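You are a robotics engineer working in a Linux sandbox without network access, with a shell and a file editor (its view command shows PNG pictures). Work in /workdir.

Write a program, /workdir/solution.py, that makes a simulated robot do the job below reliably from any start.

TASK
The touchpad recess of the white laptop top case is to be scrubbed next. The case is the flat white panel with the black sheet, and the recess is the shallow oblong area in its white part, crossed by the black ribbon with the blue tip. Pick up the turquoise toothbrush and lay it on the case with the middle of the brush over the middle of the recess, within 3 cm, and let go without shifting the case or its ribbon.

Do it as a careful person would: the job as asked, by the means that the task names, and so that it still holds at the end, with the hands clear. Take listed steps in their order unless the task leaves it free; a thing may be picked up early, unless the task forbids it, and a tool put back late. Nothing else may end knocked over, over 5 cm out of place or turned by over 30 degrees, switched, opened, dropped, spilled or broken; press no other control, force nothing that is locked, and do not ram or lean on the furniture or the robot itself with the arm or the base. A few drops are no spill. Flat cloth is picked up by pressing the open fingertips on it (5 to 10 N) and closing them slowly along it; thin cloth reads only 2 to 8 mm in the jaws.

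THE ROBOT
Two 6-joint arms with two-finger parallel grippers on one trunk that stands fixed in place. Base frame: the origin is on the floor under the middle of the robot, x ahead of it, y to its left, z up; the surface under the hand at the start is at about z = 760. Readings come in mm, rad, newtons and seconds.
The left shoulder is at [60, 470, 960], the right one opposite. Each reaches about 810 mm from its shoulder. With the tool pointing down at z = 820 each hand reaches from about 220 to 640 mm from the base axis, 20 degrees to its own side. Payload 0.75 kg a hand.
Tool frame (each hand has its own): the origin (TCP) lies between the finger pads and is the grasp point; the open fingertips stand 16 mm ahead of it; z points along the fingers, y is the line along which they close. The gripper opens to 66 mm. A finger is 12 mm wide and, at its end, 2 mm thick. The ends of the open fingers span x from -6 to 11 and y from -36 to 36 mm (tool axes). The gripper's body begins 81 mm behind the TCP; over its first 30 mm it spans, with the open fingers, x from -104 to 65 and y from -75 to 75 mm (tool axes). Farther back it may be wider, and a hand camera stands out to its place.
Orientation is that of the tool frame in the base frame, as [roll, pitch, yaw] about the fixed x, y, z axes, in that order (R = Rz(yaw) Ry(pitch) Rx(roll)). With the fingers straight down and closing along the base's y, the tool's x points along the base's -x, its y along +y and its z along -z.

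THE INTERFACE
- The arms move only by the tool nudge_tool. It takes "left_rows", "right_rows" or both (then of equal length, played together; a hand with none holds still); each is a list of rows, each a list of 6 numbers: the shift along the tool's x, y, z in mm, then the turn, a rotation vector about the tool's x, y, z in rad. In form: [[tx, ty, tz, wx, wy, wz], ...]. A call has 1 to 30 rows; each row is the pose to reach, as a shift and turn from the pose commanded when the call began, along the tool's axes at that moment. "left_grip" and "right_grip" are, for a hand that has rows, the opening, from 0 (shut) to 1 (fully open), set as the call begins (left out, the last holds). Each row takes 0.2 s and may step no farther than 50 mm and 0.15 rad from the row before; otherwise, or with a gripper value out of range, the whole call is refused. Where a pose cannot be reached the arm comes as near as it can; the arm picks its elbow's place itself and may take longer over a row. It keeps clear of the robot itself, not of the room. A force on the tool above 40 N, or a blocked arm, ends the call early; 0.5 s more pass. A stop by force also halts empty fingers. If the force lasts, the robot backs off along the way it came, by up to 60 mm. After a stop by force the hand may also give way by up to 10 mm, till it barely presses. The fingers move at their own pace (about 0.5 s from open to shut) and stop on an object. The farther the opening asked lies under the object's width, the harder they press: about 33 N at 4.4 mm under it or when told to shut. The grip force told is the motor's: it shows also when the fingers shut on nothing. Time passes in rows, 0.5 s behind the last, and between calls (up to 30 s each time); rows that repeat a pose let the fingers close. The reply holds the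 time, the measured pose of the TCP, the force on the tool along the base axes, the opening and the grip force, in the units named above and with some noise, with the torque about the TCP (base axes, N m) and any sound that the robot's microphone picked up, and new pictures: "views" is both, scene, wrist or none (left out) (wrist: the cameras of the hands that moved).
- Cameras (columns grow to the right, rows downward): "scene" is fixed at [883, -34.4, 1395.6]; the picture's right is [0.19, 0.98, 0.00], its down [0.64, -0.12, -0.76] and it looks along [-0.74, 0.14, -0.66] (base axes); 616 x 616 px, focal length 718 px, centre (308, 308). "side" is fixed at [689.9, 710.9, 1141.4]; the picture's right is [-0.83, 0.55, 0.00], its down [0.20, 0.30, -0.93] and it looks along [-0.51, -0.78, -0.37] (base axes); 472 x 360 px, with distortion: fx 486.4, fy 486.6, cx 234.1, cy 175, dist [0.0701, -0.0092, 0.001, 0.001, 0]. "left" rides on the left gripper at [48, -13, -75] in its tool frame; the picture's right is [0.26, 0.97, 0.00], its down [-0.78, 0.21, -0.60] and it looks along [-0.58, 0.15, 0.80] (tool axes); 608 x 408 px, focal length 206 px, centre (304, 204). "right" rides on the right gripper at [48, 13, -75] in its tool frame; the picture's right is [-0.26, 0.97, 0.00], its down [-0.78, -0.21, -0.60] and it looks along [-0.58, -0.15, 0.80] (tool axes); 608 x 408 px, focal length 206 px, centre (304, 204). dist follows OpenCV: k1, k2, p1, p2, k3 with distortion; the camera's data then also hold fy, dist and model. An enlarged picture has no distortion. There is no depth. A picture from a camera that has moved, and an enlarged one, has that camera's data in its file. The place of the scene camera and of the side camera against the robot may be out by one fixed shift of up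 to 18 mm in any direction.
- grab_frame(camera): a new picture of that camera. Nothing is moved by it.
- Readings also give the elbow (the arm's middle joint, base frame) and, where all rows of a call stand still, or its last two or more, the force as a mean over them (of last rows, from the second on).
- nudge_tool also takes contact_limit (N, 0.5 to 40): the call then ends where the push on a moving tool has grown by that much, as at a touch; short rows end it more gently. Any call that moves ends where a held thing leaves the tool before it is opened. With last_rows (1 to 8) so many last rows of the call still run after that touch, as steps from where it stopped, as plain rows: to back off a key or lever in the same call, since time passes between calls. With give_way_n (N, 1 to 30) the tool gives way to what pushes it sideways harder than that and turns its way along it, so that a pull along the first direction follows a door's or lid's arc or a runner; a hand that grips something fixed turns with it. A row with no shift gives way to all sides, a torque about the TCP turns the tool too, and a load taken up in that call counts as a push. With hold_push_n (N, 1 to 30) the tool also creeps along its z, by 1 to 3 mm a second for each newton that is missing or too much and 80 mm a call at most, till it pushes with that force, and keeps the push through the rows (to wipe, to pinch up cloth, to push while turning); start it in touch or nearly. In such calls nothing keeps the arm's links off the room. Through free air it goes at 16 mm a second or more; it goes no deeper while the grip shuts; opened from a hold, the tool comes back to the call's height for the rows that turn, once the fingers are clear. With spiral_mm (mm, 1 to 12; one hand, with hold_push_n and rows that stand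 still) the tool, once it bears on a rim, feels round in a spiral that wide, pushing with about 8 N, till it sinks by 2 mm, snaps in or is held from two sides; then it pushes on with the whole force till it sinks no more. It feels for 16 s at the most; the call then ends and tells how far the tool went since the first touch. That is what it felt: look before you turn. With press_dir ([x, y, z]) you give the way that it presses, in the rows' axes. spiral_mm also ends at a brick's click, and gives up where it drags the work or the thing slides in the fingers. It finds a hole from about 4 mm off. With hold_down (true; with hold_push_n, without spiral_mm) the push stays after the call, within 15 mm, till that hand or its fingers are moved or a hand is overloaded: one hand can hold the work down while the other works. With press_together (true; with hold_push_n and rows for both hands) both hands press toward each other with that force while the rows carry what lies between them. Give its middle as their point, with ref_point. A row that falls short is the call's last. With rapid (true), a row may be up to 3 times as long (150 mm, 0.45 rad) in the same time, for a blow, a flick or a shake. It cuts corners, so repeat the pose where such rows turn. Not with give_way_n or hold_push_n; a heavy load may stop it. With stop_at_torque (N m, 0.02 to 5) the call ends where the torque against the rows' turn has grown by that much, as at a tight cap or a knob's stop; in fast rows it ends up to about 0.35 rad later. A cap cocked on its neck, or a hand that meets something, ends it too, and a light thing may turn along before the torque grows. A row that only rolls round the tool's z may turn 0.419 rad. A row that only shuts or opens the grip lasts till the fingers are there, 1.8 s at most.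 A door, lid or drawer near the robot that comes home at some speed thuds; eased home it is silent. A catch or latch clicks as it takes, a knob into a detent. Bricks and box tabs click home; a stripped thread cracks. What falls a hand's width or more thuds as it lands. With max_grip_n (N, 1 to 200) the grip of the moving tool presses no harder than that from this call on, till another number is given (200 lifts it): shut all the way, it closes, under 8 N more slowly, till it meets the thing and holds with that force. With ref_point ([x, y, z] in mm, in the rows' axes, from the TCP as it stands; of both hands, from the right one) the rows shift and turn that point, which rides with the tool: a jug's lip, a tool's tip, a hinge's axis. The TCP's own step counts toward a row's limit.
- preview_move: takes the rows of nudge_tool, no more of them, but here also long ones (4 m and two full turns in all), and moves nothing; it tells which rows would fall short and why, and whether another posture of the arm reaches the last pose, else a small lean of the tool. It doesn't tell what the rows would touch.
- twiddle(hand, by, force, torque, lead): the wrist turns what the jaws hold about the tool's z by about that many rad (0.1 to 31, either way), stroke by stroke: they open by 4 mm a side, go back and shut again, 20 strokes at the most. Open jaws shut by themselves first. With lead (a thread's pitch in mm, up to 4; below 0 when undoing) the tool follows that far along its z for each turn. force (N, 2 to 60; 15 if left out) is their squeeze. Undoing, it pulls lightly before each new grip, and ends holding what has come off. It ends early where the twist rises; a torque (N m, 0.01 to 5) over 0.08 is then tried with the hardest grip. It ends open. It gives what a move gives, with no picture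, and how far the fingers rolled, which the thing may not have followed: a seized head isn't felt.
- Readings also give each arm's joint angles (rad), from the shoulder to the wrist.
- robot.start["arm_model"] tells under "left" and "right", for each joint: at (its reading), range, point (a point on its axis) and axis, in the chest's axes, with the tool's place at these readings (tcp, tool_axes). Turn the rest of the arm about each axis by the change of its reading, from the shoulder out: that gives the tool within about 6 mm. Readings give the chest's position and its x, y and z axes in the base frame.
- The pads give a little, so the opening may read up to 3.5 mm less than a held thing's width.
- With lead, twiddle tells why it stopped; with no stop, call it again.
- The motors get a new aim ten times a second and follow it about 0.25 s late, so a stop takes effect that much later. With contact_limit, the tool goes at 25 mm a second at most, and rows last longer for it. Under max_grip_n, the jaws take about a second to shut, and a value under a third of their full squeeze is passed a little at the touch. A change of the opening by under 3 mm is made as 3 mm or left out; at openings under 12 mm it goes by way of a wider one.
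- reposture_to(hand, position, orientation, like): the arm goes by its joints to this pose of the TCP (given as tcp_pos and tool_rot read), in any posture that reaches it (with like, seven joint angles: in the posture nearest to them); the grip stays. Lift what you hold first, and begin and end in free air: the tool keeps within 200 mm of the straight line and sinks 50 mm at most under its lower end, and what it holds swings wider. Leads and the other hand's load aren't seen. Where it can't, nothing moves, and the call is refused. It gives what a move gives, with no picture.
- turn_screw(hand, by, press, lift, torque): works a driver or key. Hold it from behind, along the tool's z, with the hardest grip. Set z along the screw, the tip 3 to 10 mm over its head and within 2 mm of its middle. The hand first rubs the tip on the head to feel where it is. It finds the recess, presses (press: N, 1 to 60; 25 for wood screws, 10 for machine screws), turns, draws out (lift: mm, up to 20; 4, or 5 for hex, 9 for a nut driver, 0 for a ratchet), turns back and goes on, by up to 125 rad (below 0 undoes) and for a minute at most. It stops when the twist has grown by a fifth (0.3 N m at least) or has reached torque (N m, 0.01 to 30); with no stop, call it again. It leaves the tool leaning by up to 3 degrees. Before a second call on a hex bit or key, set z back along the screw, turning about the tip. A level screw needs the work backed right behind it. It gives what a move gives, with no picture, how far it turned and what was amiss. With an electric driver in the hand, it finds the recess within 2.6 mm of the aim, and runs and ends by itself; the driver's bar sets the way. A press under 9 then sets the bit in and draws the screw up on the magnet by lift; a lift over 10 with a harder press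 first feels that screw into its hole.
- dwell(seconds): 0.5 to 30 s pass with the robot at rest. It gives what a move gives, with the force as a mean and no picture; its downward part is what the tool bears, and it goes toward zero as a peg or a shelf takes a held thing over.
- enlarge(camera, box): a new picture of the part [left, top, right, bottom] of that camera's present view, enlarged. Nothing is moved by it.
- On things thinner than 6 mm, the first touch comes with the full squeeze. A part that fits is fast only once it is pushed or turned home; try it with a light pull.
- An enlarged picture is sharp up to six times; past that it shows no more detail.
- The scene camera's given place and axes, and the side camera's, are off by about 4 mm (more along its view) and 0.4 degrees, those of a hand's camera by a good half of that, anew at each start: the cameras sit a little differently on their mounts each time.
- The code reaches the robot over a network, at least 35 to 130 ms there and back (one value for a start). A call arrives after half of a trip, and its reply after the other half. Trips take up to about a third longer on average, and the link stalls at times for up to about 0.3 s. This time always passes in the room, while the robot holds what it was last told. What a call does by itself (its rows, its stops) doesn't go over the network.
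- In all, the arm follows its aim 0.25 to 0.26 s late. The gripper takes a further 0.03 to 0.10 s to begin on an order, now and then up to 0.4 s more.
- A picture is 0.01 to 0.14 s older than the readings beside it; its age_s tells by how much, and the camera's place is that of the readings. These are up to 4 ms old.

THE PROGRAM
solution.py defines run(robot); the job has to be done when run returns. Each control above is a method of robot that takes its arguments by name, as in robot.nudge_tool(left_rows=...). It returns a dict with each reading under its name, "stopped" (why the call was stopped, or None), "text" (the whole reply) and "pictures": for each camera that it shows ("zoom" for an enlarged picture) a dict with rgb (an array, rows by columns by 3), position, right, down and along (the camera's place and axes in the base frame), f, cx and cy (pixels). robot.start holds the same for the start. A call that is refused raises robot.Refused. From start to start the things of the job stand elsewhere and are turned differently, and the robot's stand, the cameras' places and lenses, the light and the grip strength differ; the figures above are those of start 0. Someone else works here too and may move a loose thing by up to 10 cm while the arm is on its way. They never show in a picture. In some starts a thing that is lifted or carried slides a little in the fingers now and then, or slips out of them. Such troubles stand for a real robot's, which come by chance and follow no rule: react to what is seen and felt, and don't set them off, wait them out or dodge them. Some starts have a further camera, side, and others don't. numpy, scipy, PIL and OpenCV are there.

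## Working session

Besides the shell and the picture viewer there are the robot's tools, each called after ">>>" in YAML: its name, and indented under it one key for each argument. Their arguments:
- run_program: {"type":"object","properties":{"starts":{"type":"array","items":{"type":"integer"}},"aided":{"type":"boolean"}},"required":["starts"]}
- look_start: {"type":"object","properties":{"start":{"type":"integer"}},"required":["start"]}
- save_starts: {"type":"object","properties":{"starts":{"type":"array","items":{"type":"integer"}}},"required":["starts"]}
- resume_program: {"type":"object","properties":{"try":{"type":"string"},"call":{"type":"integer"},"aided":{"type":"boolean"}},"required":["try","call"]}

Start 0 reads:
time_s: 0.0
left_tcp_pos: [393.2, 275.0, 991.5]
left_tool_rot: [3.135, -0.009, 3.14]
left_wrist_force: [0.5, -0.7, 0.8]
left_torque: [0.03, 0.04, 0.0]
left_opening: 65.9
left_grasp_force: 0.2
left_joint angles: [0.531, 0.117, 0.0, 1.653, -0.002, 1.382, 0.529]
left_elbow: [141.0, 421.8, 1251.0]
right_tcp_pos: [348.3, -59.3, 995.2]
right_tool_rot: [-3.133, -0.009, 3.142]
right_wrist_force: [1.1, 0.5, 0.6]
right_torque: [-0.04, 0.01, 0.0]
right_opening: 65.9
right_grasp_force: 0.0
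right_joint angles: [0.958, 0.536, 0.0, 1.009, 0.003, 1.609, 0.956]
right_elbow: [178.1, -303.0, 1187.0]
chest position: [0.0, 0.1, 960.0]
chest axes: [[1.0, 0.0, 0.0], [0.0, 1.0, 0.0], [0.0, 0.0, 1.0]]
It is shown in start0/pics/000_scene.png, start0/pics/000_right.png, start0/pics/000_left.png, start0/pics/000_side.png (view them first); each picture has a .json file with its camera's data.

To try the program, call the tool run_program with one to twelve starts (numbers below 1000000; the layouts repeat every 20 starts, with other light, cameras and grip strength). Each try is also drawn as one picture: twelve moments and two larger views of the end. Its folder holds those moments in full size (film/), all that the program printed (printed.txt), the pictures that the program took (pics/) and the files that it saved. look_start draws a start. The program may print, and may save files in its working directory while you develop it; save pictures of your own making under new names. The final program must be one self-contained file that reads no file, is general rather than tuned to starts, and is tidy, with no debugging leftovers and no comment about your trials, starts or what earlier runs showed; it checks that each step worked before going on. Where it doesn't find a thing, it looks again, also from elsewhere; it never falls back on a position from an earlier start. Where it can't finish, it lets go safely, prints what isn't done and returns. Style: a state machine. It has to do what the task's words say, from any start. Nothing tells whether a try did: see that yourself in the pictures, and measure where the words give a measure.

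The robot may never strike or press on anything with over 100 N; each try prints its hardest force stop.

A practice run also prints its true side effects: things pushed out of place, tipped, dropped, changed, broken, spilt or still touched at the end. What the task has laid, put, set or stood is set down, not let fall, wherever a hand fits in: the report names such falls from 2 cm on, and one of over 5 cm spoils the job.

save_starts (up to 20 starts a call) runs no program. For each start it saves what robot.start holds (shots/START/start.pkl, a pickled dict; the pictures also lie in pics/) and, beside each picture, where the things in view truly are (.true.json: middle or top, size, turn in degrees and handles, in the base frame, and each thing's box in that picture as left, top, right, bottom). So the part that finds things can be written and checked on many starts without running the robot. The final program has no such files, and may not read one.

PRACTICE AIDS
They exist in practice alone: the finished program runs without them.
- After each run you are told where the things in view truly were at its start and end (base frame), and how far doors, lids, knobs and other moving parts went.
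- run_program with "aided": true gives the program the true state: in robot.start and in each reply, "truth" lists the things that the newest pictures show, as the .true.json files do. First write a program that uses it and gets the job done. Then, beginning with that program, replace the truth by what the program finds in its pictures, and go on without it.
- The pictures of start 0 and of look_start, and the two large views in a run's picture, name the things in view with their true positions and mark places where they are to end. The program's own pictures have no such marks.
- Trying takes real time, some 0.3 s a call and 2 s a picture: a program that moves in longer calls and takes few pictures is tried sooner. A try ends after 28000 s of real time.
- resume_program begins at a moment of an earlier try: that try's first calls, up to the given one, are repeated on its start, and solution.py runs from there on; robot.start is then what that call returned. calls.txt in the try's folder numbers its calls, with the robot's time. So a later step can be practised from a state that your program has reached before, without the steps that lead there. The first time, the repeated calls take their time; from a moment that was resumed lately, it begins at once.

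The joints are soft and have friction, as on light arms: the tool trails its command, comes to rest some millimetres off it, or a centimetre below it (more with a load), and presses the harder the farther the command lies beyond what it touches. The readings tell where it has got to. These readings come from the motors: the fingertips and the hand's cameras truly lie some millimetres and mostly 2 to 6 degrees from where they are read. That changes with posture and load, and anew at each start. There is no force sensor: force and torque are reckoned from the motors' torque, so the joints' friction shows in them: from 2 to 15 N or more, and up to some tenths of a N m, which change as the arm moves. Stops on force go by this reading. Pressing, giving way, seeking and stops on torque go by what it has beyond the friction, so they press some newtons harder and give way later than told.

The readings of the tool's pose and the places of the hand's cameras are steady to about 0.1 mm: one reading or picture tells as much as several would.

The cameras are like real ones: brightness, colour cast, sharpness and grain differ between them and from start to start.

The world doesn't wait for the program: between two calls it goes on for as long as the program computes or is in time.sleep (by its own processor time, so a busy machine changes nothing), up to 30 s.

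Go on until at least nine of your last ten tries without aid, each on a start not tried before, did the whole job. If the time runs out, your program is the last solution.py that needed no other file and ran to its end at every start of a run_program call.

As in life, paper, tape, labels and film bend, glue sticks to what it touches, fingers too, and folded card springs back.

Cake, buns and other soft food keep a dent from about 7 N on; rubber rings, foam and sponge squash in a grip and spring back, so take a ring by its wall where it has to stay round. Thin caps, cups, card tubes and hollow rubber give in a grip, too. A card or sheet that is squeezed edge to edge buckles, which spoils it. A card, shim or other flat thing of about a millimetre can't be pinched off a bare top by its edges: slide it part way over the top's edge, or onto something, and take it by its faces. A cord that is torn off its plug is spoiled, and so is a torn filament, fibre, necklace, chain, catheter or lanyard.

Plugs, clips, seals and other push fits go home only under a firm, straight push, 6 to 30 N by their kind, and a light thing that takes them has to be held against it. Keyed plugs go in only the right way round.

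```bash
cd /workdir; ls -laR . | head -50; cat start0/pics/*.json; nproc; free -g; python3 -V; python3 -c "import cv2, scipy, numpy; print(cv2.__version__, scipy.__version__, numpy.__version__)"; pip list 2>/dev/null
```

```text
.:
total 16
drwxr-xr-x  4 agent agent 4096 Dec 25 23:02 .
drwxr-xr-x 22 root  root  4096 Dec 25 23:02 ..
drwxr-xr-x  2 agent agent 4096 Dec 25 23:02 pics
drwxr-xr-x  3 agent agent 4096 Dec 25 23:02 start0

./pics:
total 8
drwxr-xr-x 2 agent agent 4096 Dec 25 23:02 .
drwxr-xr-x 4 agent agent 4096 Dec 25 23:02 ..

./start0:
total 12
drwxr-xr-x 3 agent agent 4096 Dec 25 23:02 .
drwxr-xr-x 4 agent agent 4096 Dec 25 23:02 ..
drwxr-xr-x 2 agent agent 4096 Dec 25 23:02 pics

./start0/pics:
total 1696
drwxr-xr-x 2 agent agent   4096 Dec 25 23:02 .
drwxr-xr-x 3 agent agent   4096 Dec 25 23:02 ..
-rw-r--r-- 1 agent agent    195 Jan  1  1970 000_left.json
-rw-r--r-- 1 agent agent 380853 Jan  1  1970 000_left.png
-rw-r--r-- 1 agent agent    198 Jan  1  1970 000_right.json
-rw-r--r-- 1 agent agent 432137 Jan  1  1970 000_right.png
-rw-r--r-- 1 agent agent    194 Jan  1  1970 000_scene.json
-rw-r--r-- 1 agent agent 613919 Jan  1  1970 000_scene.png
-rw-r--r-- 1 agent agent    270 Jan  1  1970 000_side.json
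-rw-r--r-- 1 agent agent 279774 Jan  1  1970 000_side.png
{"position": [346.0, 260.9, 1068.0], "right": [-0.2544, 0.967, 0.0073], "down": [0.7809, 0.2009, 0.5915], "along": [0.5706, 0.1562, -0.8063], "f": 206.5, "cx": 304.0, "cy": 204.0, "age_s": 0.043}{"position": [301.3, -45.0, 1071.0], "right": [0.2564, 0.9664, -0.0116], "down": [0.7808, -0.2002, 0.5919], "along": [0.5697, -0.1607, -0.8059], "f": 206.5, "cx": 304.0, "cy": 204.0, "age_s": 0.023}{"position": [883.0, -34.4, 1395.6], "right": [0.1854, 0.9827, 0.0], "down": [0.6437, -0.1214, -0.7556], "along": [-0.7425, 0.1401, -0.655], "f": 718.0, "cx": 308.0, "cy": 308.0, "age_s": 0.013}{"position": [689.9, 710.9, 1141.4], "right": [-0.8347, 0.5507, 0.0], "down": [0.201, 0.3048, -0.931], "along": [-0.5127, -0.7771, -0.3651], "f": 486.4, "cx": 234.1, "cy": 175.0, "fy": 486.6, "dist": [0.0701, -0.0092, 0.001, 0.001, 0], "model": "radial", "age_s": 0.042}2
               total        used        free      shared  buff/cache   available
Mem:               3           0           3           0           0           3
Swap:              0           0           0
Python 3.13.15
4.12.0 1.16.1 2.3.5
```

View /workdir/start0/pics/000_scene.png

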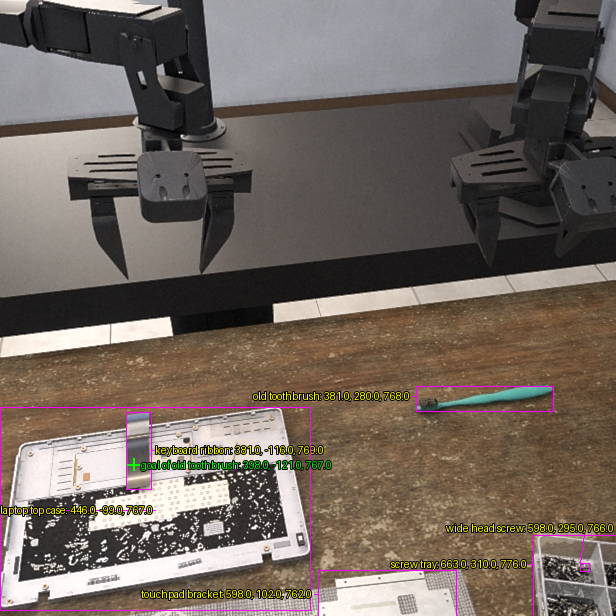

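View /workdir/start0/pics/000_right.png

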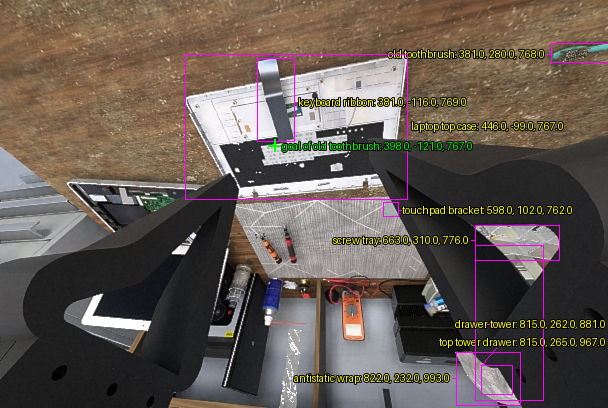

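View /workdir/start0/pics/000_left.png

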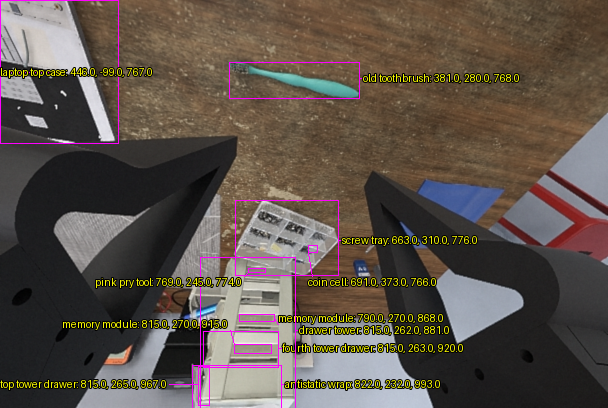

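View /workdir/start0/pics/000_side.png

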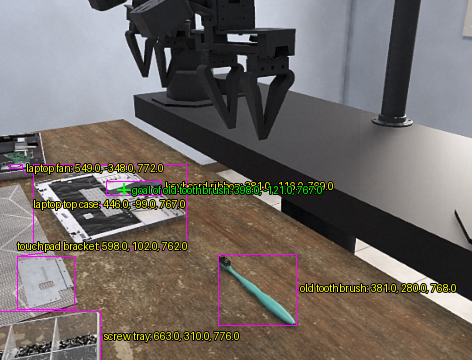

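>>> save_starts:
  starts: [0,1,2,3,4,5,6,7,8,9,10,11,12,13,14,15,16,17,18,19]

```text
shots/0: start.pkl, pics/000_scene.true.json, pics/000_right.true.json, pics/000_left.true.json, pics/000_side.true.json
shots/1: start.pkl, pics/000_scene.true.json, pics/000_right.true.json, pics/000_left.true.json, pics/000_side.true.json
shots/2: start.pkl, pics/000_scene.true.json, pics/000_right.true.json, pics/000_left.true.json, pics/000_side.true.json
shots/3: start.pkl, pics/000_scene.true.json, pics/000_right.true.json, pics/000_left.true.json, pics/000_side.true.json
shots/4: start.pkl, pics/000_scene.true.json, pics/000_right.true.json, pics/000_left.true.json, pics/000_side.true.json
shots/5: start.pkl, pics/000_scene.true.json, pics/000_right.true.json, pics/000_left.true.json, pics/000_side.true.json
shots/6: start.pkl, pics/000_scene.true.json, pics/000_right.true.json, pics/000_left.true.json, pics/000_side.true.json
shots/7: start.pkl, pics/000_scene.true.json, pics/000_right.true.json, pics/000_left.true.json, pics/000_side.true.json
shots/8: start.pkl, pics/000_scene.true.json, pics/000_right.true.json, pics/000_left.true.json, pics/000_side.true.json
shots/9: start.pkl, pics/000_scene.true.json, pics/000_right.true.json, pics/000_left.true.json, pics/000_side.true.json
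shots/10: start.pkl, pics/000_scene.true.json, pics/000_right.true.json, pics/000_left.true.json, pics/000_side.true.json
shots/11: start.pkl, pics/000_scene.true.json, pics/000_right.true.json, pics/000_left.true.json, pics/000_side.true.json
shots/12: start.pkl, pics/000_scene.true.json, pics/000_right.true.json, pics/000_left.true.json, pics/000_side.true.json
shots/13: start.pkl, pics/000_scene.true.json, pics/000_right.true.json, pics/000_left.true.json, pics/000_side.true.json
shots/14: start.pkl, pics/000_scene.true.json, pics/000_right.true.json, pics/000_left.true.json, pics/000_side.true.json
shots/15: start.pkl, pics/000_scene.true.json, pics/000_right.true.json, pics/000_left.true.json, pics/000_side.true.json
shots/16: start.pkl, pics/000_scene.true.json, pics/000_right.true.json, pics/000_left.true.json, pics/000_side.true.json
shots/17: start.pkl, pics/000_scene.true.json, pics/000_right.true.json, pics/000_left.true.json, pics/000_side.true.json
shots/18: start.pkl, pics/000_scene.true.json, pics/000_right.true.json, pics/000_left.true.json, pics/000_side.true.json
shots/19: start.pkl, pics/000_scene.true.json, pics/000_right.true.json, pics/000_left.true.json, pics/000_side.true.json
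```

```bash
cd /workdir; ls -R shots/0; cat shots/0/pics/000_scene.true.json; echo; python3 -c "
import pickle
s=pickle.load(open('shots/0/start.pkl','rb'))
for k,v in s.items():
    if k=='pictures':
        for c,p in v.items():
            print(c,{kk:(vv.shape if kk=='rgb' else vv) for kk,vv in p.items()})
    else: print(k,':',v)
"
```

```text
shots/0:
pics
start.pkl

shots/0/pics:
000_left.json
000_left.png
000_left.true.json
000_right.json
000_right.png
000_right.true.json
000_scene.json
000_scene.png
000_scene.true.json
000_side.json
000_side.png
000_side.true.json
{"time_s": 0.0, "things": [{"name": "old toothbrush", "centre": [381.0, 280.0, 768.0], "size": [164.0, 16.0, 15.0], "yaw": -90.0, "tilt": 0, "foot_top_z": [760.0, 775.0], "box": [416, 386, 553, 411]}, {"name": "touchpad recess", "top": [398.0, -121.0, 767.0], "size": [128.0, 62.0], "yaw": -90.0}, {"name": "keyboard ribbon", "centre": [381.0, -116.0, 769.0], "corners": [[433.0, -128.0, 768.0], [433.0, -104.0, 768.0], [330.0, -104.0, 766.0], [330.0, -128.0, 766.0]], "top_z": 773.0, "own_corners": [[330.0, -104.0, 766.0], [330.0, -128.0, 766.0], [433.0, -128.0, 768.0], [433.0, -104.0, 768.0]], "lies_open": 1.0, "box": [126, 412, 151, 489]}, {"name": "laptop top case", "centre": [446.0, -99.0, 767.0], "size": [287.0, 187.0, 14.0], "yaw": -90.0, "tilt": 0, "foot_top_z": [760.0, 773.0], "box": [0, 407, 310, 610]}, {"name": "wide head screw", "centre": [598.0, 295.0, 766.0], "size": [8.0, 8.0, 4.0], "yaw": -90.0, "tilt": 180, "foot_top_z": [764.0, 768.0], "box": [580, 563, 589, 571]}, {"name": "screw tray", "centre": [663.0, 310.0, 776.0], "size": [166.0, 133.0, 33.0], "yaw": -109.0, "tilt": 0, "foot_top_z": [760.0, 793.0], "box": [533, 535, 616, 616]}, {"name": "touchpad bracket", "centre": [598.0, 102.0,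 762.0], "size": [122.0, 57.0, 2.0], "yaw": -94.0, "tilt": 0, "foot_top_z": [761.0, 763.0], "box": [318, 570, 456, 616]}, {"name": "coin cell", "centre": [691.0, 373.0, 766.0], "size": [20.0, 20.0, 3.0], "yaw": -90.0, "tilt": 0, "foot_top_z": [764.0, 767.0]}, {"name": "memory module", "centre": [790.0, 270.0, 868.0], "size": [68.0, 30.0, 3.0], "yaw": -93.0, "tilt": 0, "foot_top_z": [866.0, 870.0]}, {"name": "laptop fan", "centre": [549.0, -348.0, 772.0], "moves": "turns", "axis": [0.0, 0.0, 1.0], "pivot": [549.0, -348.0, 772.0], "now": -0.0, "shut_open": [0.0, 360.0]}, {"name": "top tower drawer", "centre": [815.0, 265.0, 967.0], "handles": [[815.0, 198.0, 962.0]], "moves": "slides", "axis": [0.0, -1.0, 0.0], "now": 0.0, "shut_open": [0.0, 95.0]}, {"name": "fourth tower drawer", "centre": [815.0, 263.0, 920.0], "handles": [[815.0, 191.0, 914.0]], "moves": "slides", "axis": [0.0, -1.0, 0.0], "now": 0.0, "shut_open": [0.0, 95.0]}, {"name": "memory module", "centre": [815.0, 270.0, 915.0], "size": [68.0, 30.0, 3.0], "yaw": -85.0, "tilt": 0, "foot_top_z": [914.0, 917.0]}, {"name": "antistatic wrap", "centre": [822.0, 232.0, 993.0], "corners": [[908.0, 294.0, 995.0], [770.0, 321.0, 1005.0], [733.0, 187.0, 961.0], [872.0, 169.0, 933.0]], "top_z": 1013.0, "own_corners": [[770.0, 321.0, 1005.0], [733.0, 187.0, 961.0], [872.0, 169.0, 933.0], [908.0, 294.0, 995.0]], "lies_open": 0.7}, {"name": "drawer tower", "centre": [815.0, 262.0, 881.0], "size": [151.0, 144.0, 242.0], "yaw": -90.0, "tilt": 0, "foot_top_z": [760.0, 1001.0]}, {"name": "pink pry tool", "centre": [769.0, 245.0, 774.0], "size": [63.0, 14.0, 4.0], "yaw": -90.0, "tilt": 0, "foot_top_z": [772.0, 776.0]}]}
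stopped : None
text : time_s: 0.0
left_tcp_pos: [393.2, 275.0, 991.5]
left_tool_rot: [3.135, -0.009, 3.14]
left_wrist_force: [0.5, -0.7, 0.8]
left_torque: [0.03, 0.04, 0.0]
left_opening: 65.9
left_grasp_force: 0.2
left_joint angles: [0.531, 0.117, 0.0, 1.653, -0.002, 1.382, 0.529]
left_elbow: [141.0, 421.8, 1251.0]
right_tcp_pos: [348.3, -59.3, 995.2]
right_tool_rot: [-3.133, -0.009, 3.142]
right_wrist_force: [1.1, 0.5, 0.6]
right_torque: [-0.04, 0.01, 0.0]
right_opening: 65.9
right_grasp_force: 0.0
right_joint angles: [0.958, 0.536, 0.0, 1.009, 0.003, 1.609, 0.956]
right_elbow: [178.1, -303.0, 1187.0]
chest position: [0.0, 0.1, 960.0]
chest axes: [[1.0, 0.0, 0.0], [0.0, 1.0, 0.0], [0.0, 0.0, 1.0]]
time_s : 0.0
left_tcp_pos : [393.2, 275.0, 991.5]
left_tool_rot : [3.135, -0.009, 3.14]
left_wrist_force : [0.5, -0.7, 0.8]
left_torque : [0.03, 0.04, 0.0]
left_opening : 65.9
left_grasp_force : 0.2
left_joint angles : [0.531, 0.117, 0.0, 1.653, -0.002, 1.382, 0.529]
left_elbow : [141.0, 421.8, 1251.0]
right_tcp_pos : [348.3, -59.3, 995.2]
right_tool_rot : [-3.133, -0.009, 3.142]
right_wrist_force : [1.1, 0.5, 0.6]
right_torque : [-0.04, 0.01, 0.0]
right_opening : 65.9
right_grasp_force : 0.0
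right_joint angles : [0.958, 0.536, 0.0, 1.009, 0.003, 1.609, 0.956]
right_elbow : [178.1, -303.0, 1187.0]
chest position : [0.0, 0.1, 960.0]
chest axes : [[1.0, 0.0, 0.0], [0.0, 1.0, 0.0], [0.0, 0.0, 1.0]]
scene {'position': array([ 883. ,  -34.4, 1395.6]), 'right': array([0.1854, 0.9827, 0.    ]), 'down': array([ 0.6437, -0.1214, -0.7556]), 'along': array([-0.7425,  0.1401, -0.655 ]), 'f': 718.0, 'cx': 308.0, 'cy': 308.0, 'age_s': 0.013, 'rgb': (616, 616, 3)}
right {'position': array([ 301.3,  -45. , 1071. ]), 'right': array([ 0.2564,  0.9664, -0.0116]), 'down': array([ 0.7808, -0.2002,  0.5919]), 'along': array([ 0.5697, -0.1607, -0.8059]), 'f': 206.5, 'cx': 304.0, 'cy': 204.0, 'age_s': 0.023, 'rgb': (408, 608, 3)}
left {'position': array([ 346. ,  260.9, 1068. ]), 'right': array([-0.2544,  0.967 ,  0.0073]), 'down': array([0.7809, 0.2009, 0.5915]), 'along': array([ 0.5706,  0.1562, -0.8063]), 'f': 206.5, 'cx': 304.0, 'cy': 204.0, 'age_s': 0.043, 'rgb': (408, 608, 3)}
side {'position': array([ 689.9,  710.9, 1141.4]), 'right': array([-0.8347,  0.5507,  0.    ]), 'down': array([ 0.201 ,  0.3048, -0.931 ]), 'along': array([-0.5127, -0.7771, -0.3651]), 'f': 486.4, 'cx': 234.1, 'cy': 175.0, 'fy': 486.6, 'dist': array([ 0.0701, -0.0092,  0.001 ,  0.001 ,  0.    ]), 'model': 'radial', 'age_s': 0.042, 'rgb': (360, 472, 3)}
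arm_model : {'left': {'at': [0.53075, 0.11764, 0.0, 1.65352, -0.00105, 1.38195, 0.52901], 'range': [[-3.05433, 3.05433], [-1.81514, 1.22173], [0.0, 0.0], [0.03491, 3.10669], [-3.05433, 3.05433], [-1.8326, 2.19911], [-3.05433, 3.05433]], 'point': [[60.0, 470.0, -48.0], [60.0, 470.0, 0.0], [60.0, 470.0, 0.0], [141.4, 422.2, 290.9], [310.4, 323.0, 251.1], [394.9, 273.4, 231.2], [394.0, 274.1, 126.5]], 'axis': [[0.0, 0.0, -1.0], [0.5061, 0.8625, 0.0], [0.0, 0.0, 0.0], [0.5061, 0.8625, 0.0], [-0.8452, 0.496, 0.199], [0.5063, 0.8623, 0.001], [0.0093, -0.0067, 0.9999]], 'slides': [False, False, False, False, False, False, False], 'tcp': [393.2, 274.8, 31.5], 'tool_axes': [[-1.0, 0.0011, 0.0085], [0.0012, 1.0, 0.0067], [-0.0085, 0.0067, -0.9999]]}, 'right': {'at': [0.95801, 0.53617, 0.0, 1.00967, 0.00314, 1.6085, 0.95679], 'range': [[-3.05433, 3.05433], [-1.81514, 1.22173], [0.0, 0.0], [0.03491, 3.10669], [-3.05433, 3.05433], [-1.8326, 2.19911], [-3.05433, 3.05433]], 'point': [[60.0, -470.0, -48.1], [60.0, -470.0, 0.0], [60.0, -470.0, 0.0], [177.6, -302.8, 227.5], [292.6, -139.2, 232.5], [350.1, -57.4, 235.0], [349.1, -58.3, 130.2]], 'axis': [[0.0, 0.0, 1.0], [-0.818, 0.5752, 0.0], [0.0, 0.0, 0.0], [-0.818, 0.5752, 0.0], [0.575, 0.8178, 0.025], [-0.8181, 0.5751, 0.0031], [-0.0098, -0.0086, -0.9999]], 'slides': [False, False, False, False, False, False, False], 'tcp': [348.2, -59.1, 35.2], 'tool_axes': [[-1.0, -0.0004, 0.009], [-0.0005, 1.0, -0.0086], [-0.009, -0.0086, -0.9999]]}}
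```

```bash
cd /workdir; cat > lst.py <<'E'
import pickle, json, glob, sys
import numpy as np
for i in range(20):
    s=pickle.load(open(f'shots/{i}/start.pkl','rb'))
    T={}
    for f in glob.glob(f'shots/{i}/pics/*.true.json'):
        for t in json.load(open(f))['things']:
            T.setdefault(t['name'],t)
    b=T['old toothbrush']; r=T['touchpad recess']; c=T['laptop top case']; rb=T['keyboard ribbon']
    print(i,'brush',b['centre'],b['yaw'],b['tilt'],b['size'],b['foot_top_z'],'| recess',r['top'],r['yaw'],'| case',c['centre'],c['yaw'],c['size'],'| rib',rb['centre'],rb['top_z'])
    print('    L',s['left_tcp_pos'],'R',s['right_tcp_pos'],'chest',s['chest position'],s['chest axes'][0],list(s['pictures']), s['pictures']['scene']['position'], s['pictures']['scene']['f'],s['pictures']['left']['f'])
E
python3 lst.py
python3 -c "
from PIL import Image
for cam,w,h in (('scene',616,616),):
  for k in range(2):
    im=Image.new('RGB',(w*4,h*3))
    for j in range(12):
        i=k*12+j
        if i<20: im.paste(Image.open(f'shots/{i}/pics/000_{cam}.png'),((j%4)*w,(j//4)*h))
    im.resize((w*3,h*9//4)).save(f'pics/m_{cam}{k}.png')
"
```

```text
0 brush [381.0, 280.0, 768.0] -90.0 0 [164.0, 16.0, 15.0] [760.0, 775.0] | recess [398.0, -121.0, 767.0] -90.0 | case [446.0, -99.0, 767.0] -90.0 [287.0, 187.0, 14.0] | rib [381.0, -116.0, 769.0] 773.0
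    L [393.2, 275.0, 991.5] R [348.3, -59.3, 995.2] chest [0.0, 0.1, 960.0] [1.0, 0.0, 0.0] ['scene', 'right', 'left', 'side'] [ 883.   -34.4 1395.6] 718.0 206.5
1 brush [333.0, 114.0, 768.0] -90.0 0 [164.0, 16.0, 15.0] [760.0, 775.0] | recess [448.0, -171.0, 767.0] -90.0 | case [496.0, -149.0, 767.0] -90.0 [287.0, 187.0, 14.0] | rib [431.0, -166.0, 769.0] 773.0
    L [380.5, 172.7, 962.6] R [372.9, -189.0, 999.7] chest [-0.1, 0.1, 959.9] [1.0, -0.0002, 0.0] ['scene', 'right', 'left', 'side'] [ 808.8 -332.6 1368.7] 706.4 206.5
2 brush [393.0, 289.0, 768.0] -90.0 0 [164.0, 16.0, 15.0] [760.0, 775.0] | recess [398.0, -121.0, 767.0] -90.0 | case [446.0, -99.0, 767.0] -90.0 [287.0, 187.0, 14.0] | rib [381.0, -116.0, 769.0] 773.0
    L [349.6, 229.3, 1008.9] R [286.1, -46.3, 1043.5] chest [0.1, -0.1, 960.0] [1.0, 0.0, 0.0] ['scene', 'right', 'left', 'side'] [ 816.9 -331.9 1299.7] 670.2 206.5
3 brush [378.0, 271.0, 768.0] -90.0 0 [164.0, 16.0, 15.0] [760.0, 775.0] | recess [448.0, -121.0, 767.0] -90.0 | case [496.0, -99.0, 767.0] -90.0 [287.0, 187.0, 14.0] | rib [431.0, -116.0, 769.0] 773.0
    L [378.8, 259.2, 1033.3] R [349.8, -49.5, 984.4] chest [0.1, 0.1, 960.1] [1.0, -0.0002, 0.0] ['scene', 'right', 'left', 'side'] [ 673.9 -337.1 1470.1] 675.4 206.5
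4 brush [387.0, 277.0, 768.0] -90.0 0 [164.0, 16.0, 15.0] [760.0, 775.0] | recess [398.0, -121.0, 767.0] -90.0 | case [446.0, -99.0, 767.0] -90.0 [287.0, 187.0, 14.0] | rib [381.0, -116.0, 769.0] 773.0
    L [342.7, 240.6, 1010.4] R [286.1, -44.3, 1042.6] chest [-0.1, -0.0, 959.9] [1.0, 0.0, 0.0] ['scene', 'right', 'left', 'side'] [ 861.8  761.8 2158. ] 846.2 206.5
5 brush [456.0, 141.0, 768.0] -90.0 0 [164.0, 16.0, 15.0] [760.0, 775.0] | recess [448.0, -121.0, 767.0] -90.0 | case [496.0, -99.0, 767.0] -90.0 [287.0, 187.0, 14.0] | rib [431.0, -116.0, 769.0] 773.0
    L [329.2, 131.2, 1020.8] R [333.5, -117.7, 1024.6] chest [0.1, -0.0, 959.9] [1.0, -0.0002, 0.0] ['scene', 'right', 'left', 'side'] [ 667.9  528.3 1309.7] 805.7 206.5
6 brush [313.0, 150.0, 768.0] -90.0 0 [164.0, 16.0, 15.0] [760.0, 775.0] | recess [398.0, -121.0, 767.0] -90.0 | case [446.0, -99.0, 767.0] -90.0 [287.0, 187.0, 14.0] | rib [381.0, -116.0, 769.0] 773.0
    L [402.4, 227.7, 956.6] R [326.3, -136.3, 998.2] chest [-0.0, 0.1, 960.0] [1.0, 0.0, 0.0] ['scene', 'right', 'left', 'side'] [  26.   397.9 1526.9] 843.5 206.5
7 brush [356.0, 262.0, 768.0] -90.0 0 [164.0, 16.0, 15.0] [760.0, 775.0] | recess [398.0, -121.0, 767.0] -90.0 | case [446.0, -99.0, 767.0] -90.0 [287.0, 187.0, 14.0] | rib [381.0, -116.0, 769.0] 773.0
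    L [362.6, 208.6, 1021.3] R [285.6, -51.8, 1046.8] chest [0.0, -0.0, 960.1] [1.0, 0.0, 0.0] ['scene', 'right', 'left', 'side'] [ 836.6  306.1 1396.7] 775.7 206.5
8 brush [343.0, 208.0, 768.0] -90.0 0 [164.0, 16.0, 15.0] [760.0, 775.0] | recess [448.0, -71.0, 767.0] -90.0 | case [496.0, -49.0, 767.0] -90.0 [287.0, 187.0, 14.0] | rib [431.0, -66.0, 769.0] 773.0
    L [351.7, 226.6, 1047.4] R [280.2, -73.1, 1023.3] chest [-0.0, 0.1, 959.9] [1.0, -0.0002, 0.0] ['scene', 'right', 'left', 'side'] [ 888.9 -190.4 1288.5] 784.0 206.5
9 brush [369.0, 119.0, 768.0] -90.0 0 [164.0, 16.0, 15.0] [760.0, 775.0] | recess [398.0, -171.0, 767.0] -90.0 | case [446.0, -149.0, 767.0] -90.0 [287.0, 187.0, 14.0] | rib [381.0, -166.0, 769.0] 773.0
    L [391.9, 146.2, 950.0] R [330.5, -127.1, 990.6] chest [-0.0, -0.0, 960.0] [1.0, -0.0002, 0.0] ['scene', 'right', 'left', 'side'] [-187.2 -453.5 1295.4] 760.9 206.5
10 brush [388.0, 264.0, 768.0] -90.0 0 [164.0, 16.0, 15.0] [760.0, 775.0] | recess [398.0, -121.0, 767.0] -90.0 | case [446.0, -99.0, 767.0] -90.0 [287.0, 187.0, 14.0] | rib [381.0, -116.0, 769.0] 773.0
    L [455.4, 337.1, 979.8] R [346.9, -69.7, 971.9] chest [0.1, 0.1, 960.1] [1.0, -0.0002, 0.0] ['scene', 'right', 'left', 'side'] [ 784.5 -318.8 1351.9] 614.8 206.5
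11 brush [364.0, 227.0, 768.0] -90.0 0 [164.0, 16.0, 15.0] [760.0, 775.0] | recess [398.0, -121.0, 767.0] -90.0 | case [446.0, -99.0, 767.0] -90.0 [287.0, 187.0, 14.0] | rib [381.0, -116.0, 769.0] 773.0
    L [445.5, 335.1, 956.5] R [339.5, -97.6, 972.9] chest [0.1, 0.1, 959.9] [1.0, -0.0002, 0.0] ['scene', 'right', 'left', 'side'] [ 425.5 -528.3 1369.2] 701.3 206.5
12 brush [340.0, 265.0, 768.0] -90.0 0 [164.0, 16.0, 15.0] [760.0, 775.0] | recess [398.0, -121.0, 767.0] -90.0 | case [446.0, -99.0, 767.0] -90.0 [287.0, 187.0, 14.0] | rib [381.0, -116.0, 769.0] 773.0
    L [355.8, 220.4, 1030.1] R [344.9, -75.8, 964.2] chest [-0.0, -0.1, 960.2] [1.0, -0.0002, 0.0] ['scene', 'right', 'left', 'side'] [-130.9  419.8 1501.3] 768.2 206.5
13 brush [288.0, 94.0, 768.0] -90.0 0 [164.0, 16.0, 15.0] [760.0, 775.0] | recess [398.0, -121.0, 767.0] -90.0 | case [446.0, -99.0, 767.0] -90.0 [287.0, 187.0, 14.0] | rib [381.0, -116.0, 769.0] 773.0
    L [394.7, 138.2, 966.0] R [391.6, -221.3, 954.2] chest [0.0, -0.1, 960.0] [1.0, -0.0002, 0.0] ['scene', 'right', 'left', 'side'] [-131.9 -536.9 1280.5] 693.1 206.5
14 brush [308.0, 159.0, 768.0] -90.0 0 [164.0, 16.0, 15.0] [760.0, 775.0] | recess [398.0, -171.0, 767.0] -90.0 | case [446.0, -149.0, 767.0] -90.0 [287.0, 187.0, 14.0] | rib [381.0, -166.0, 769.0] 773.0
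    L [314.5, 162.5, 1042.7] R [377.0, -180.7, 991.8] chest [0.1, 0.0, 960.0] [1.0, -0.0002, 0.0] ['scene', 'right', 'left', 'side'] [-214.4 -424.5 1364.5] 700.9 206.5
15 brush [404.0, 302.0, 768.0] -90.0 0 [164.0, 16.0, 15.0] [760.0, 775.0] | recess [448.0, -71.0, 767.0] -90.0 | case [496.0, -49.0, 767.0] -90.0 [287.0, 187.0, 14.0] | rib [431.0, -66.0, 769.0] 773.0
    L [403.8, 292.0, 1056.0] R [282.4, -63.6, 962.4] chest [-0.2, 0.1, 960.1] [1.0, 0.0, 0.0] ['scene', 'right', 'left', 'side'] [ 831.1 -219.2 1382.8] 701.8 206.5
16 brush [289.0, 158.0, 768.0] -90.0 0 [164.0, 16.0, 15.0] [760.0, 775.0] | recess [398.0, -121.0, 767.0] -90.0 | case [446.0, -99.0, 767.0] -90.0 [287.0, 187.0, 14.0] | rib [381.0, -116.0, 769.0] 773.0
    L [392.1, 213.7, 966.8] R [329.4, -129.6, 1016.3] chest [0.0, 0.0, 959.9] [1.0, -0.0002, 0.0] ['scene', 'right', 'left', 'side'] [ 872.9  134.8 1310.5] 814.5 206.5
17 brush [329.0, 158.0, 768.0] -90.0 0 [164.0, 16.0, 15.0] [760.0, 775.0] | recess [448.0, -171.0, 767.0] -90.0 | case [496.0, -149.0, 767.0] -90.0 [287.0, 187.0, 14.0] | rib [431.0, -166.0, 769.0] 773.0
    L [383.5, 166.8, 945.9] R [326.0, -137.5, 1019.1] chest [-0.0, 0.0, 960.0] [1.0, -0.0002, 0.0] ['scene', 'right', 'left', 'side'] [ 610.8  510.7 1403.4] 712.3 206.5
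18 brush [452.0, 175.0, 768.0] -90.0 0 [164.0, 16.0, 15.0] [760.0, 775.0] | recess [398.0, -121.0, 767.0] -90.0 | case [446.0, -99.0, 767.0] -90.0 [287.0, 187.0, 14.0] | rib [381.0, -116.0, 769.0] 773.0
    L [397.1, 215.3, 1014.5] R [405.5, -99.2, 949.1] chest [0.1, -0.1, 959.9] [1.0, 0.0, 0.0] ['scene', 'right', 'left', 'side'] [ 825.5  -11.5 1427. ] 846.2 206.5
19 brush [473.0, 205.0, 768.0] -90.0 0 [164.0, 16.0, 15.0] [760.0, 775.0] | recess [448.0, -171.0, 767.0] -90.0 | case [496.0, -149.0, 767.0] -90.0 [287.0, 187.0, 14.0] | rib [431.0, -166.0, 769.0] 773.0
    L [387.6, 155.4, 949.9] R [337.4, -106.4, 1050.5] chest [0.1, -0.2, 960.1] [1.0, -0.0002, 0.0] ['scene', 'right', 'left', 'side'] [ 578.9  410.6 1533.5] 665.8 206.5
```

View /workdir/pics/m_scene0.png

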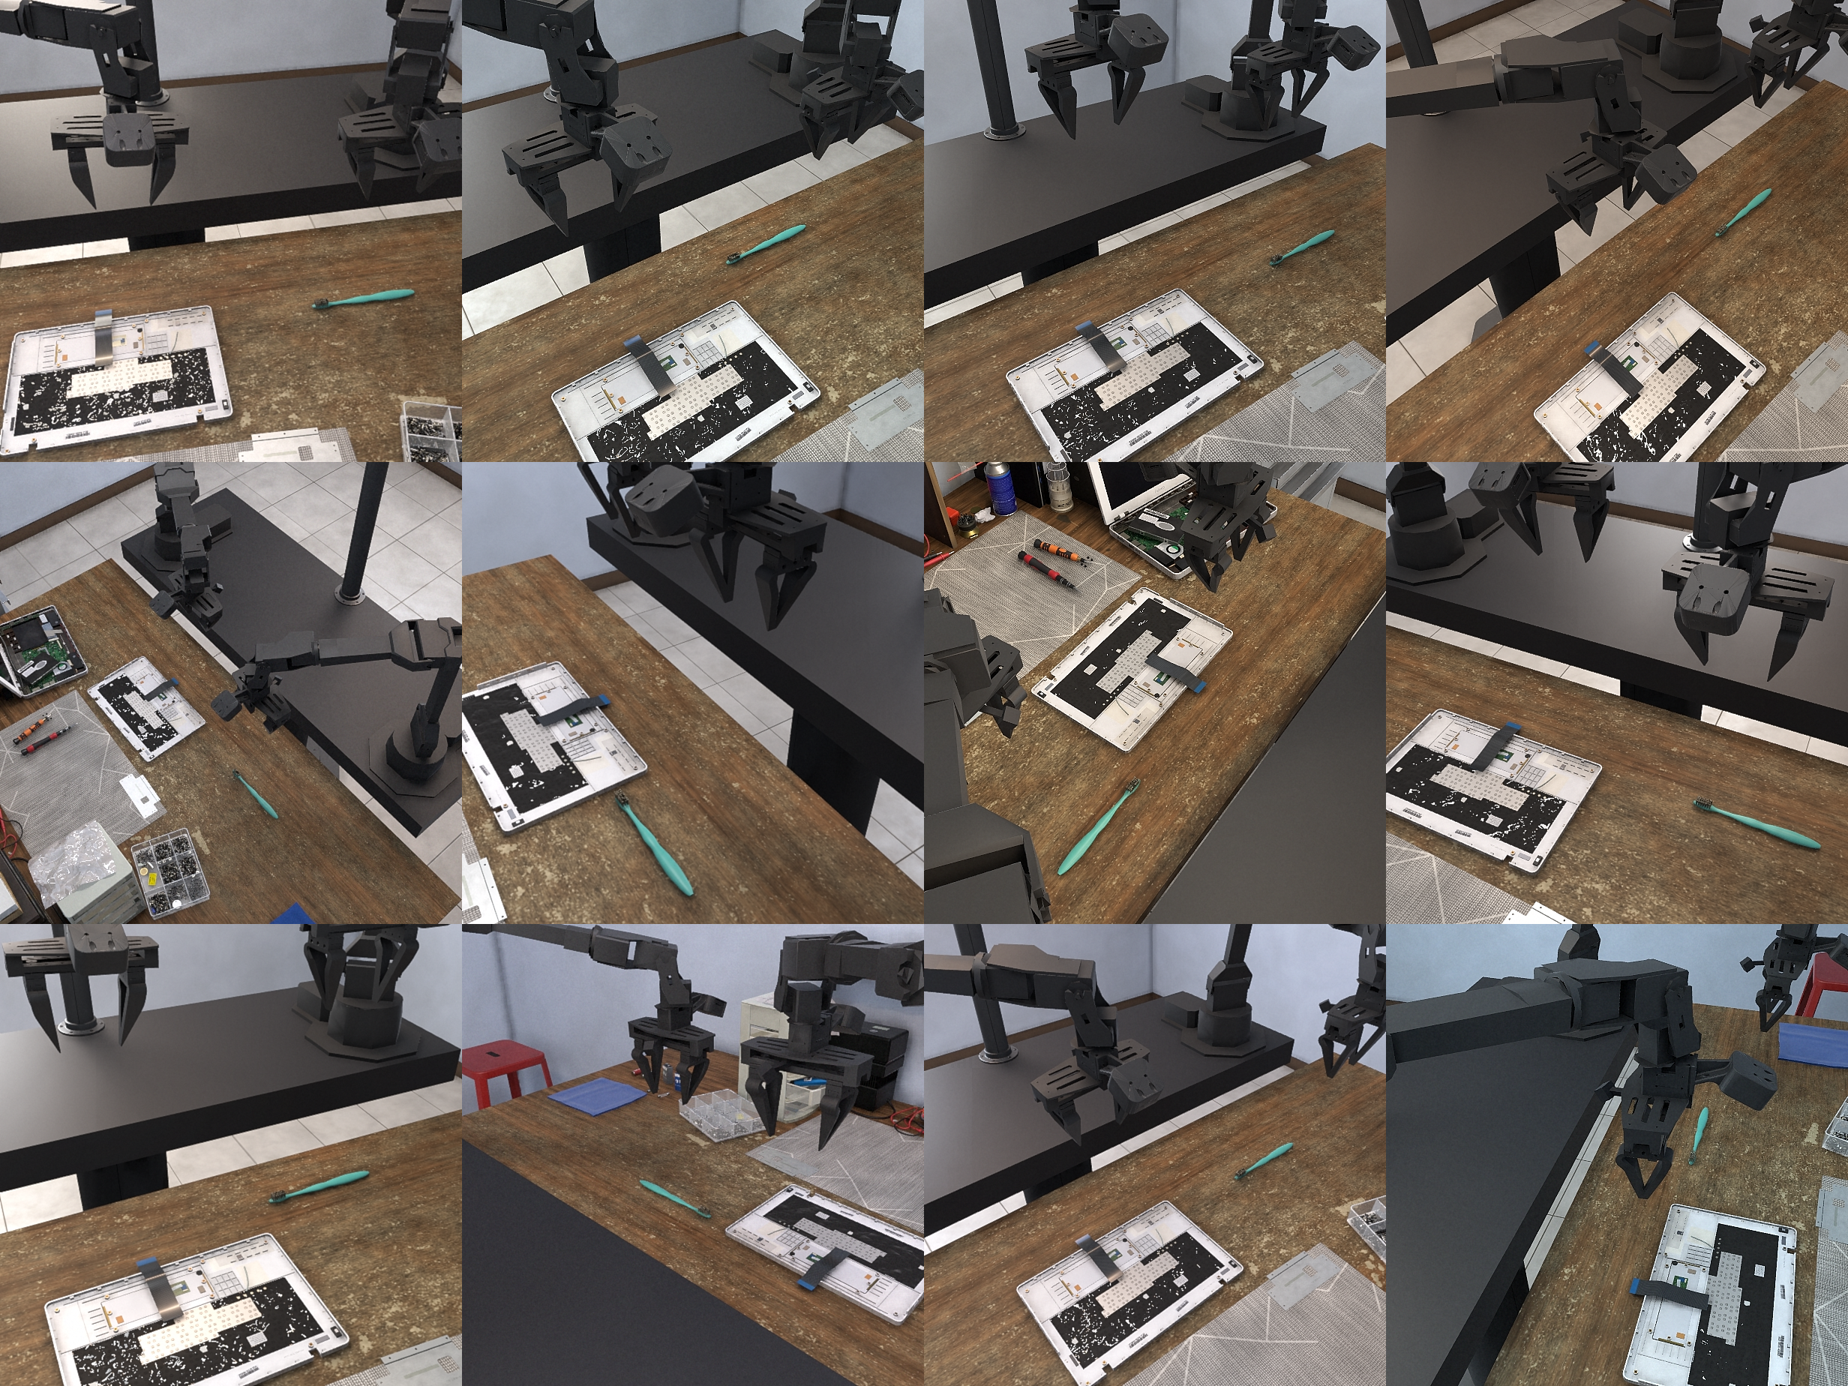

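View /workdir/pics/m_scene1.png

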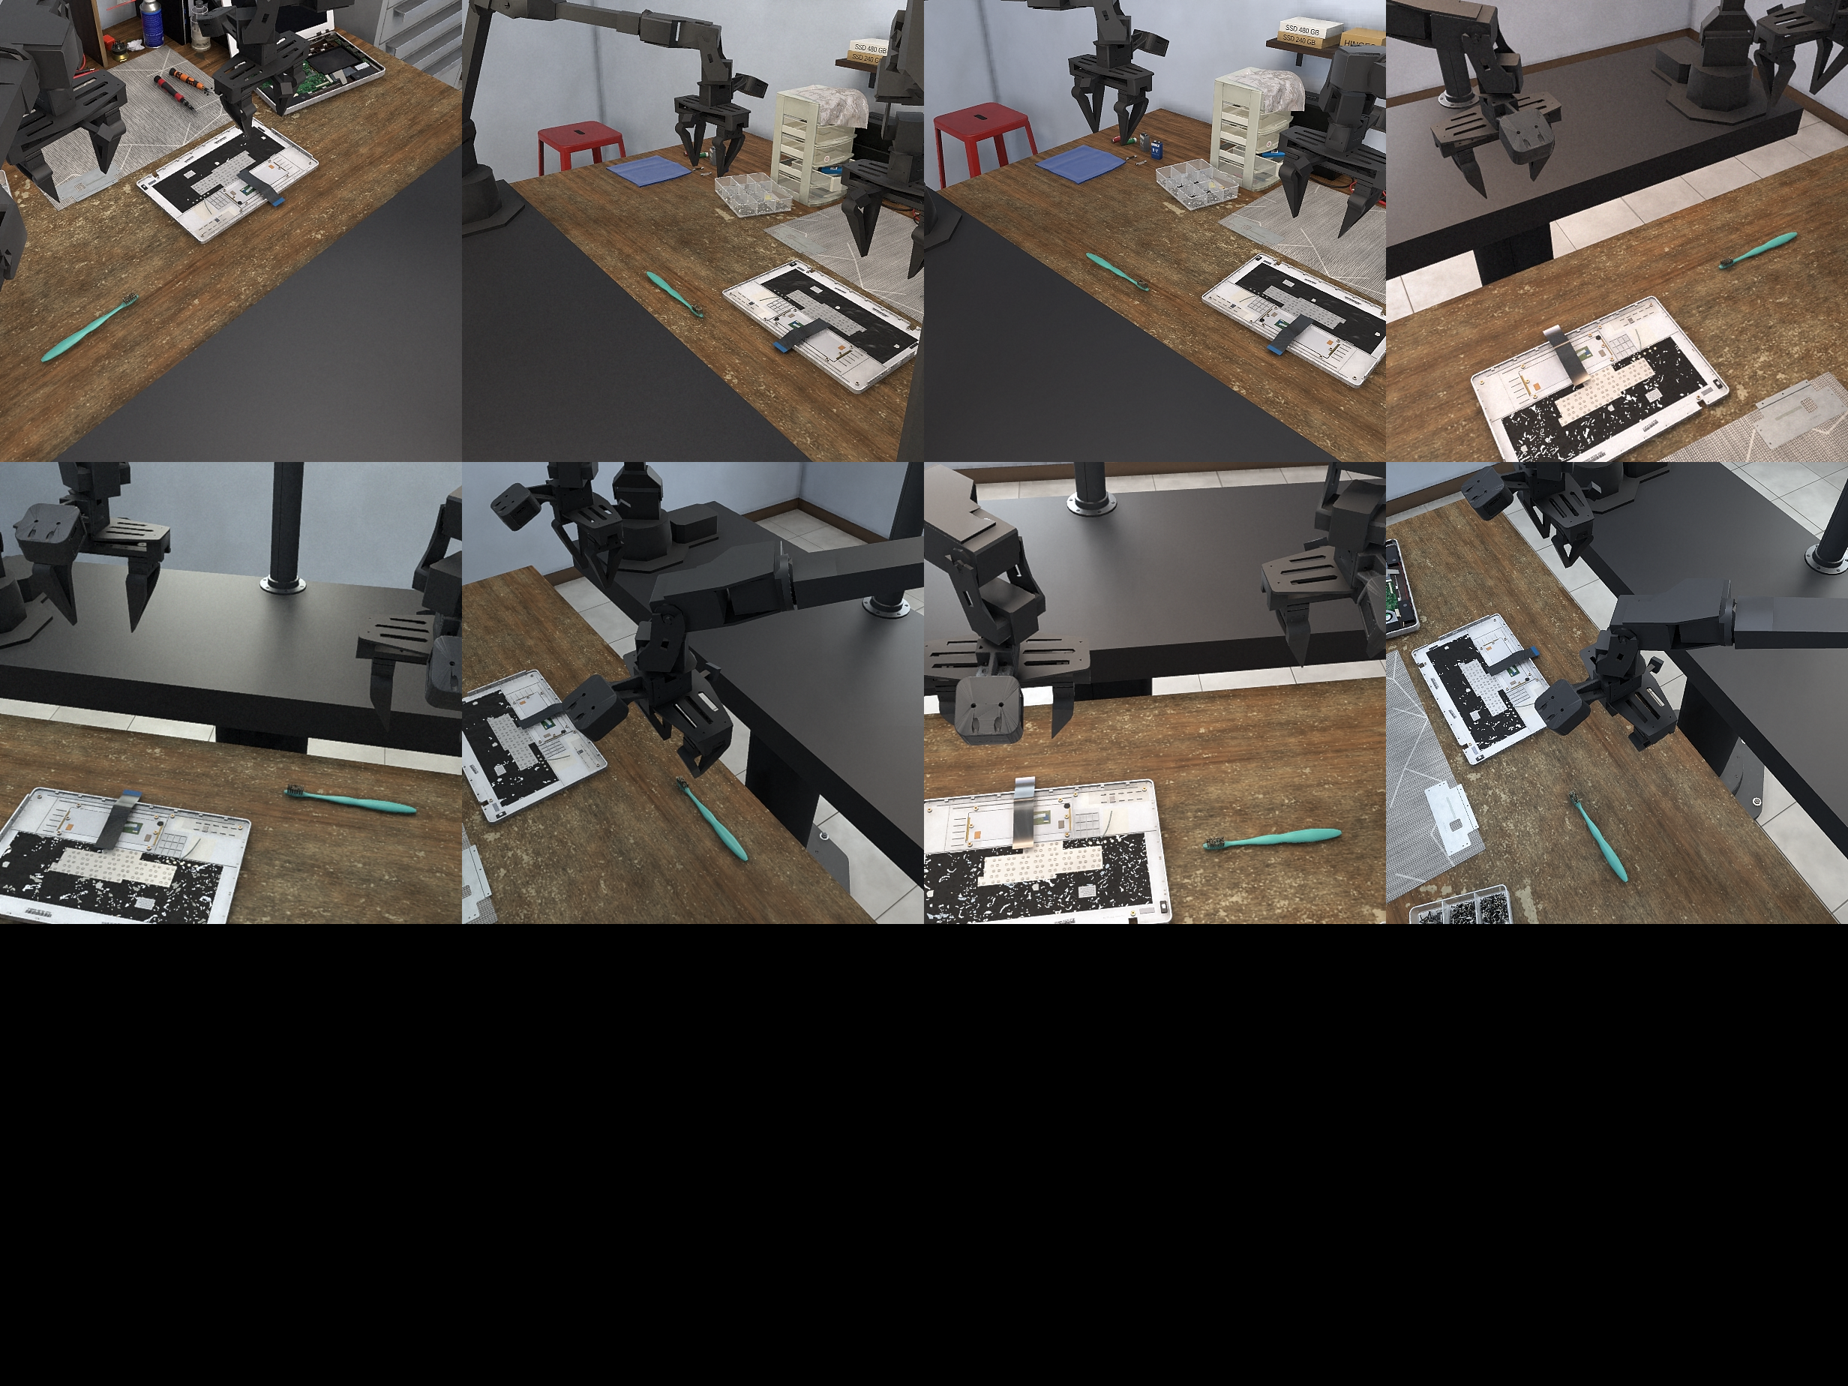

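```bash
cd /workdir; cat > util.py <<'E'
import pickle, json, glob
import numpy as np, cv2
def load(i):
    s=pickle.load(open(f'shots/{i}/start.pkl','rb'))
    T={}
    for f in glob.glob(f'shots/{i}/pics/*.true.json'):
        for t in json.load(open(f))['things']:
            T.setdefault(t['name'],t)
    return s,T
def proj(p,P):
    d=np.asarray(P,float)-p['position']
    x=d@p['right']; y=d@p['down']; z=d@p['along']
    z=np.where(z>1,z,np.nan)
    x=x/z;y=y/z
    if 'dist' in p:
        k1,k2,p1,p2,k3=p['dist']; r2=x*x+y*y; k=1+k1*r2+k2*r2*r2+k3*r2**3
        x,y=x*k+2*p1*x*y+p2*(r2+2*x*x), y*k+p1*(r2+2*y*y)+2*p2*x*y
    return np.stack([p['cx']+p['f']*x,p['cy']+p.get('fy',p['f'])*y],-1)
def top(p,z,x0,x1,y0,y1,step=1.0):
    X,Y=np.meshgrid(np.arange(x1,x0,-step),np.arange(y1,y0,-step),indexing='ij')
    uv=np.nan_to_num(proj(p,np.stack([X,Y,np.full_like(X,z)],-1)),nan=-9).astype(np.float32)-0.5
    return cv2.remap(p['rgb'],uv[...,0],uv[...,1],cv2.INTER_LINEAR)
E
python3 -c "
from util import *
from PIL import Image
rows=[]
for i in (0,6,4,13):
    s,T=load(i)
    rows.append(np.hstack([top(s['pictures'][c],760,100.,750.,-400.,500.,2.) for c in ('scene','side','left','right')]))
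Image.fromarray(np.vstack(rows)).save('pics/m_top.png')
"
```

```text
(no output)
```

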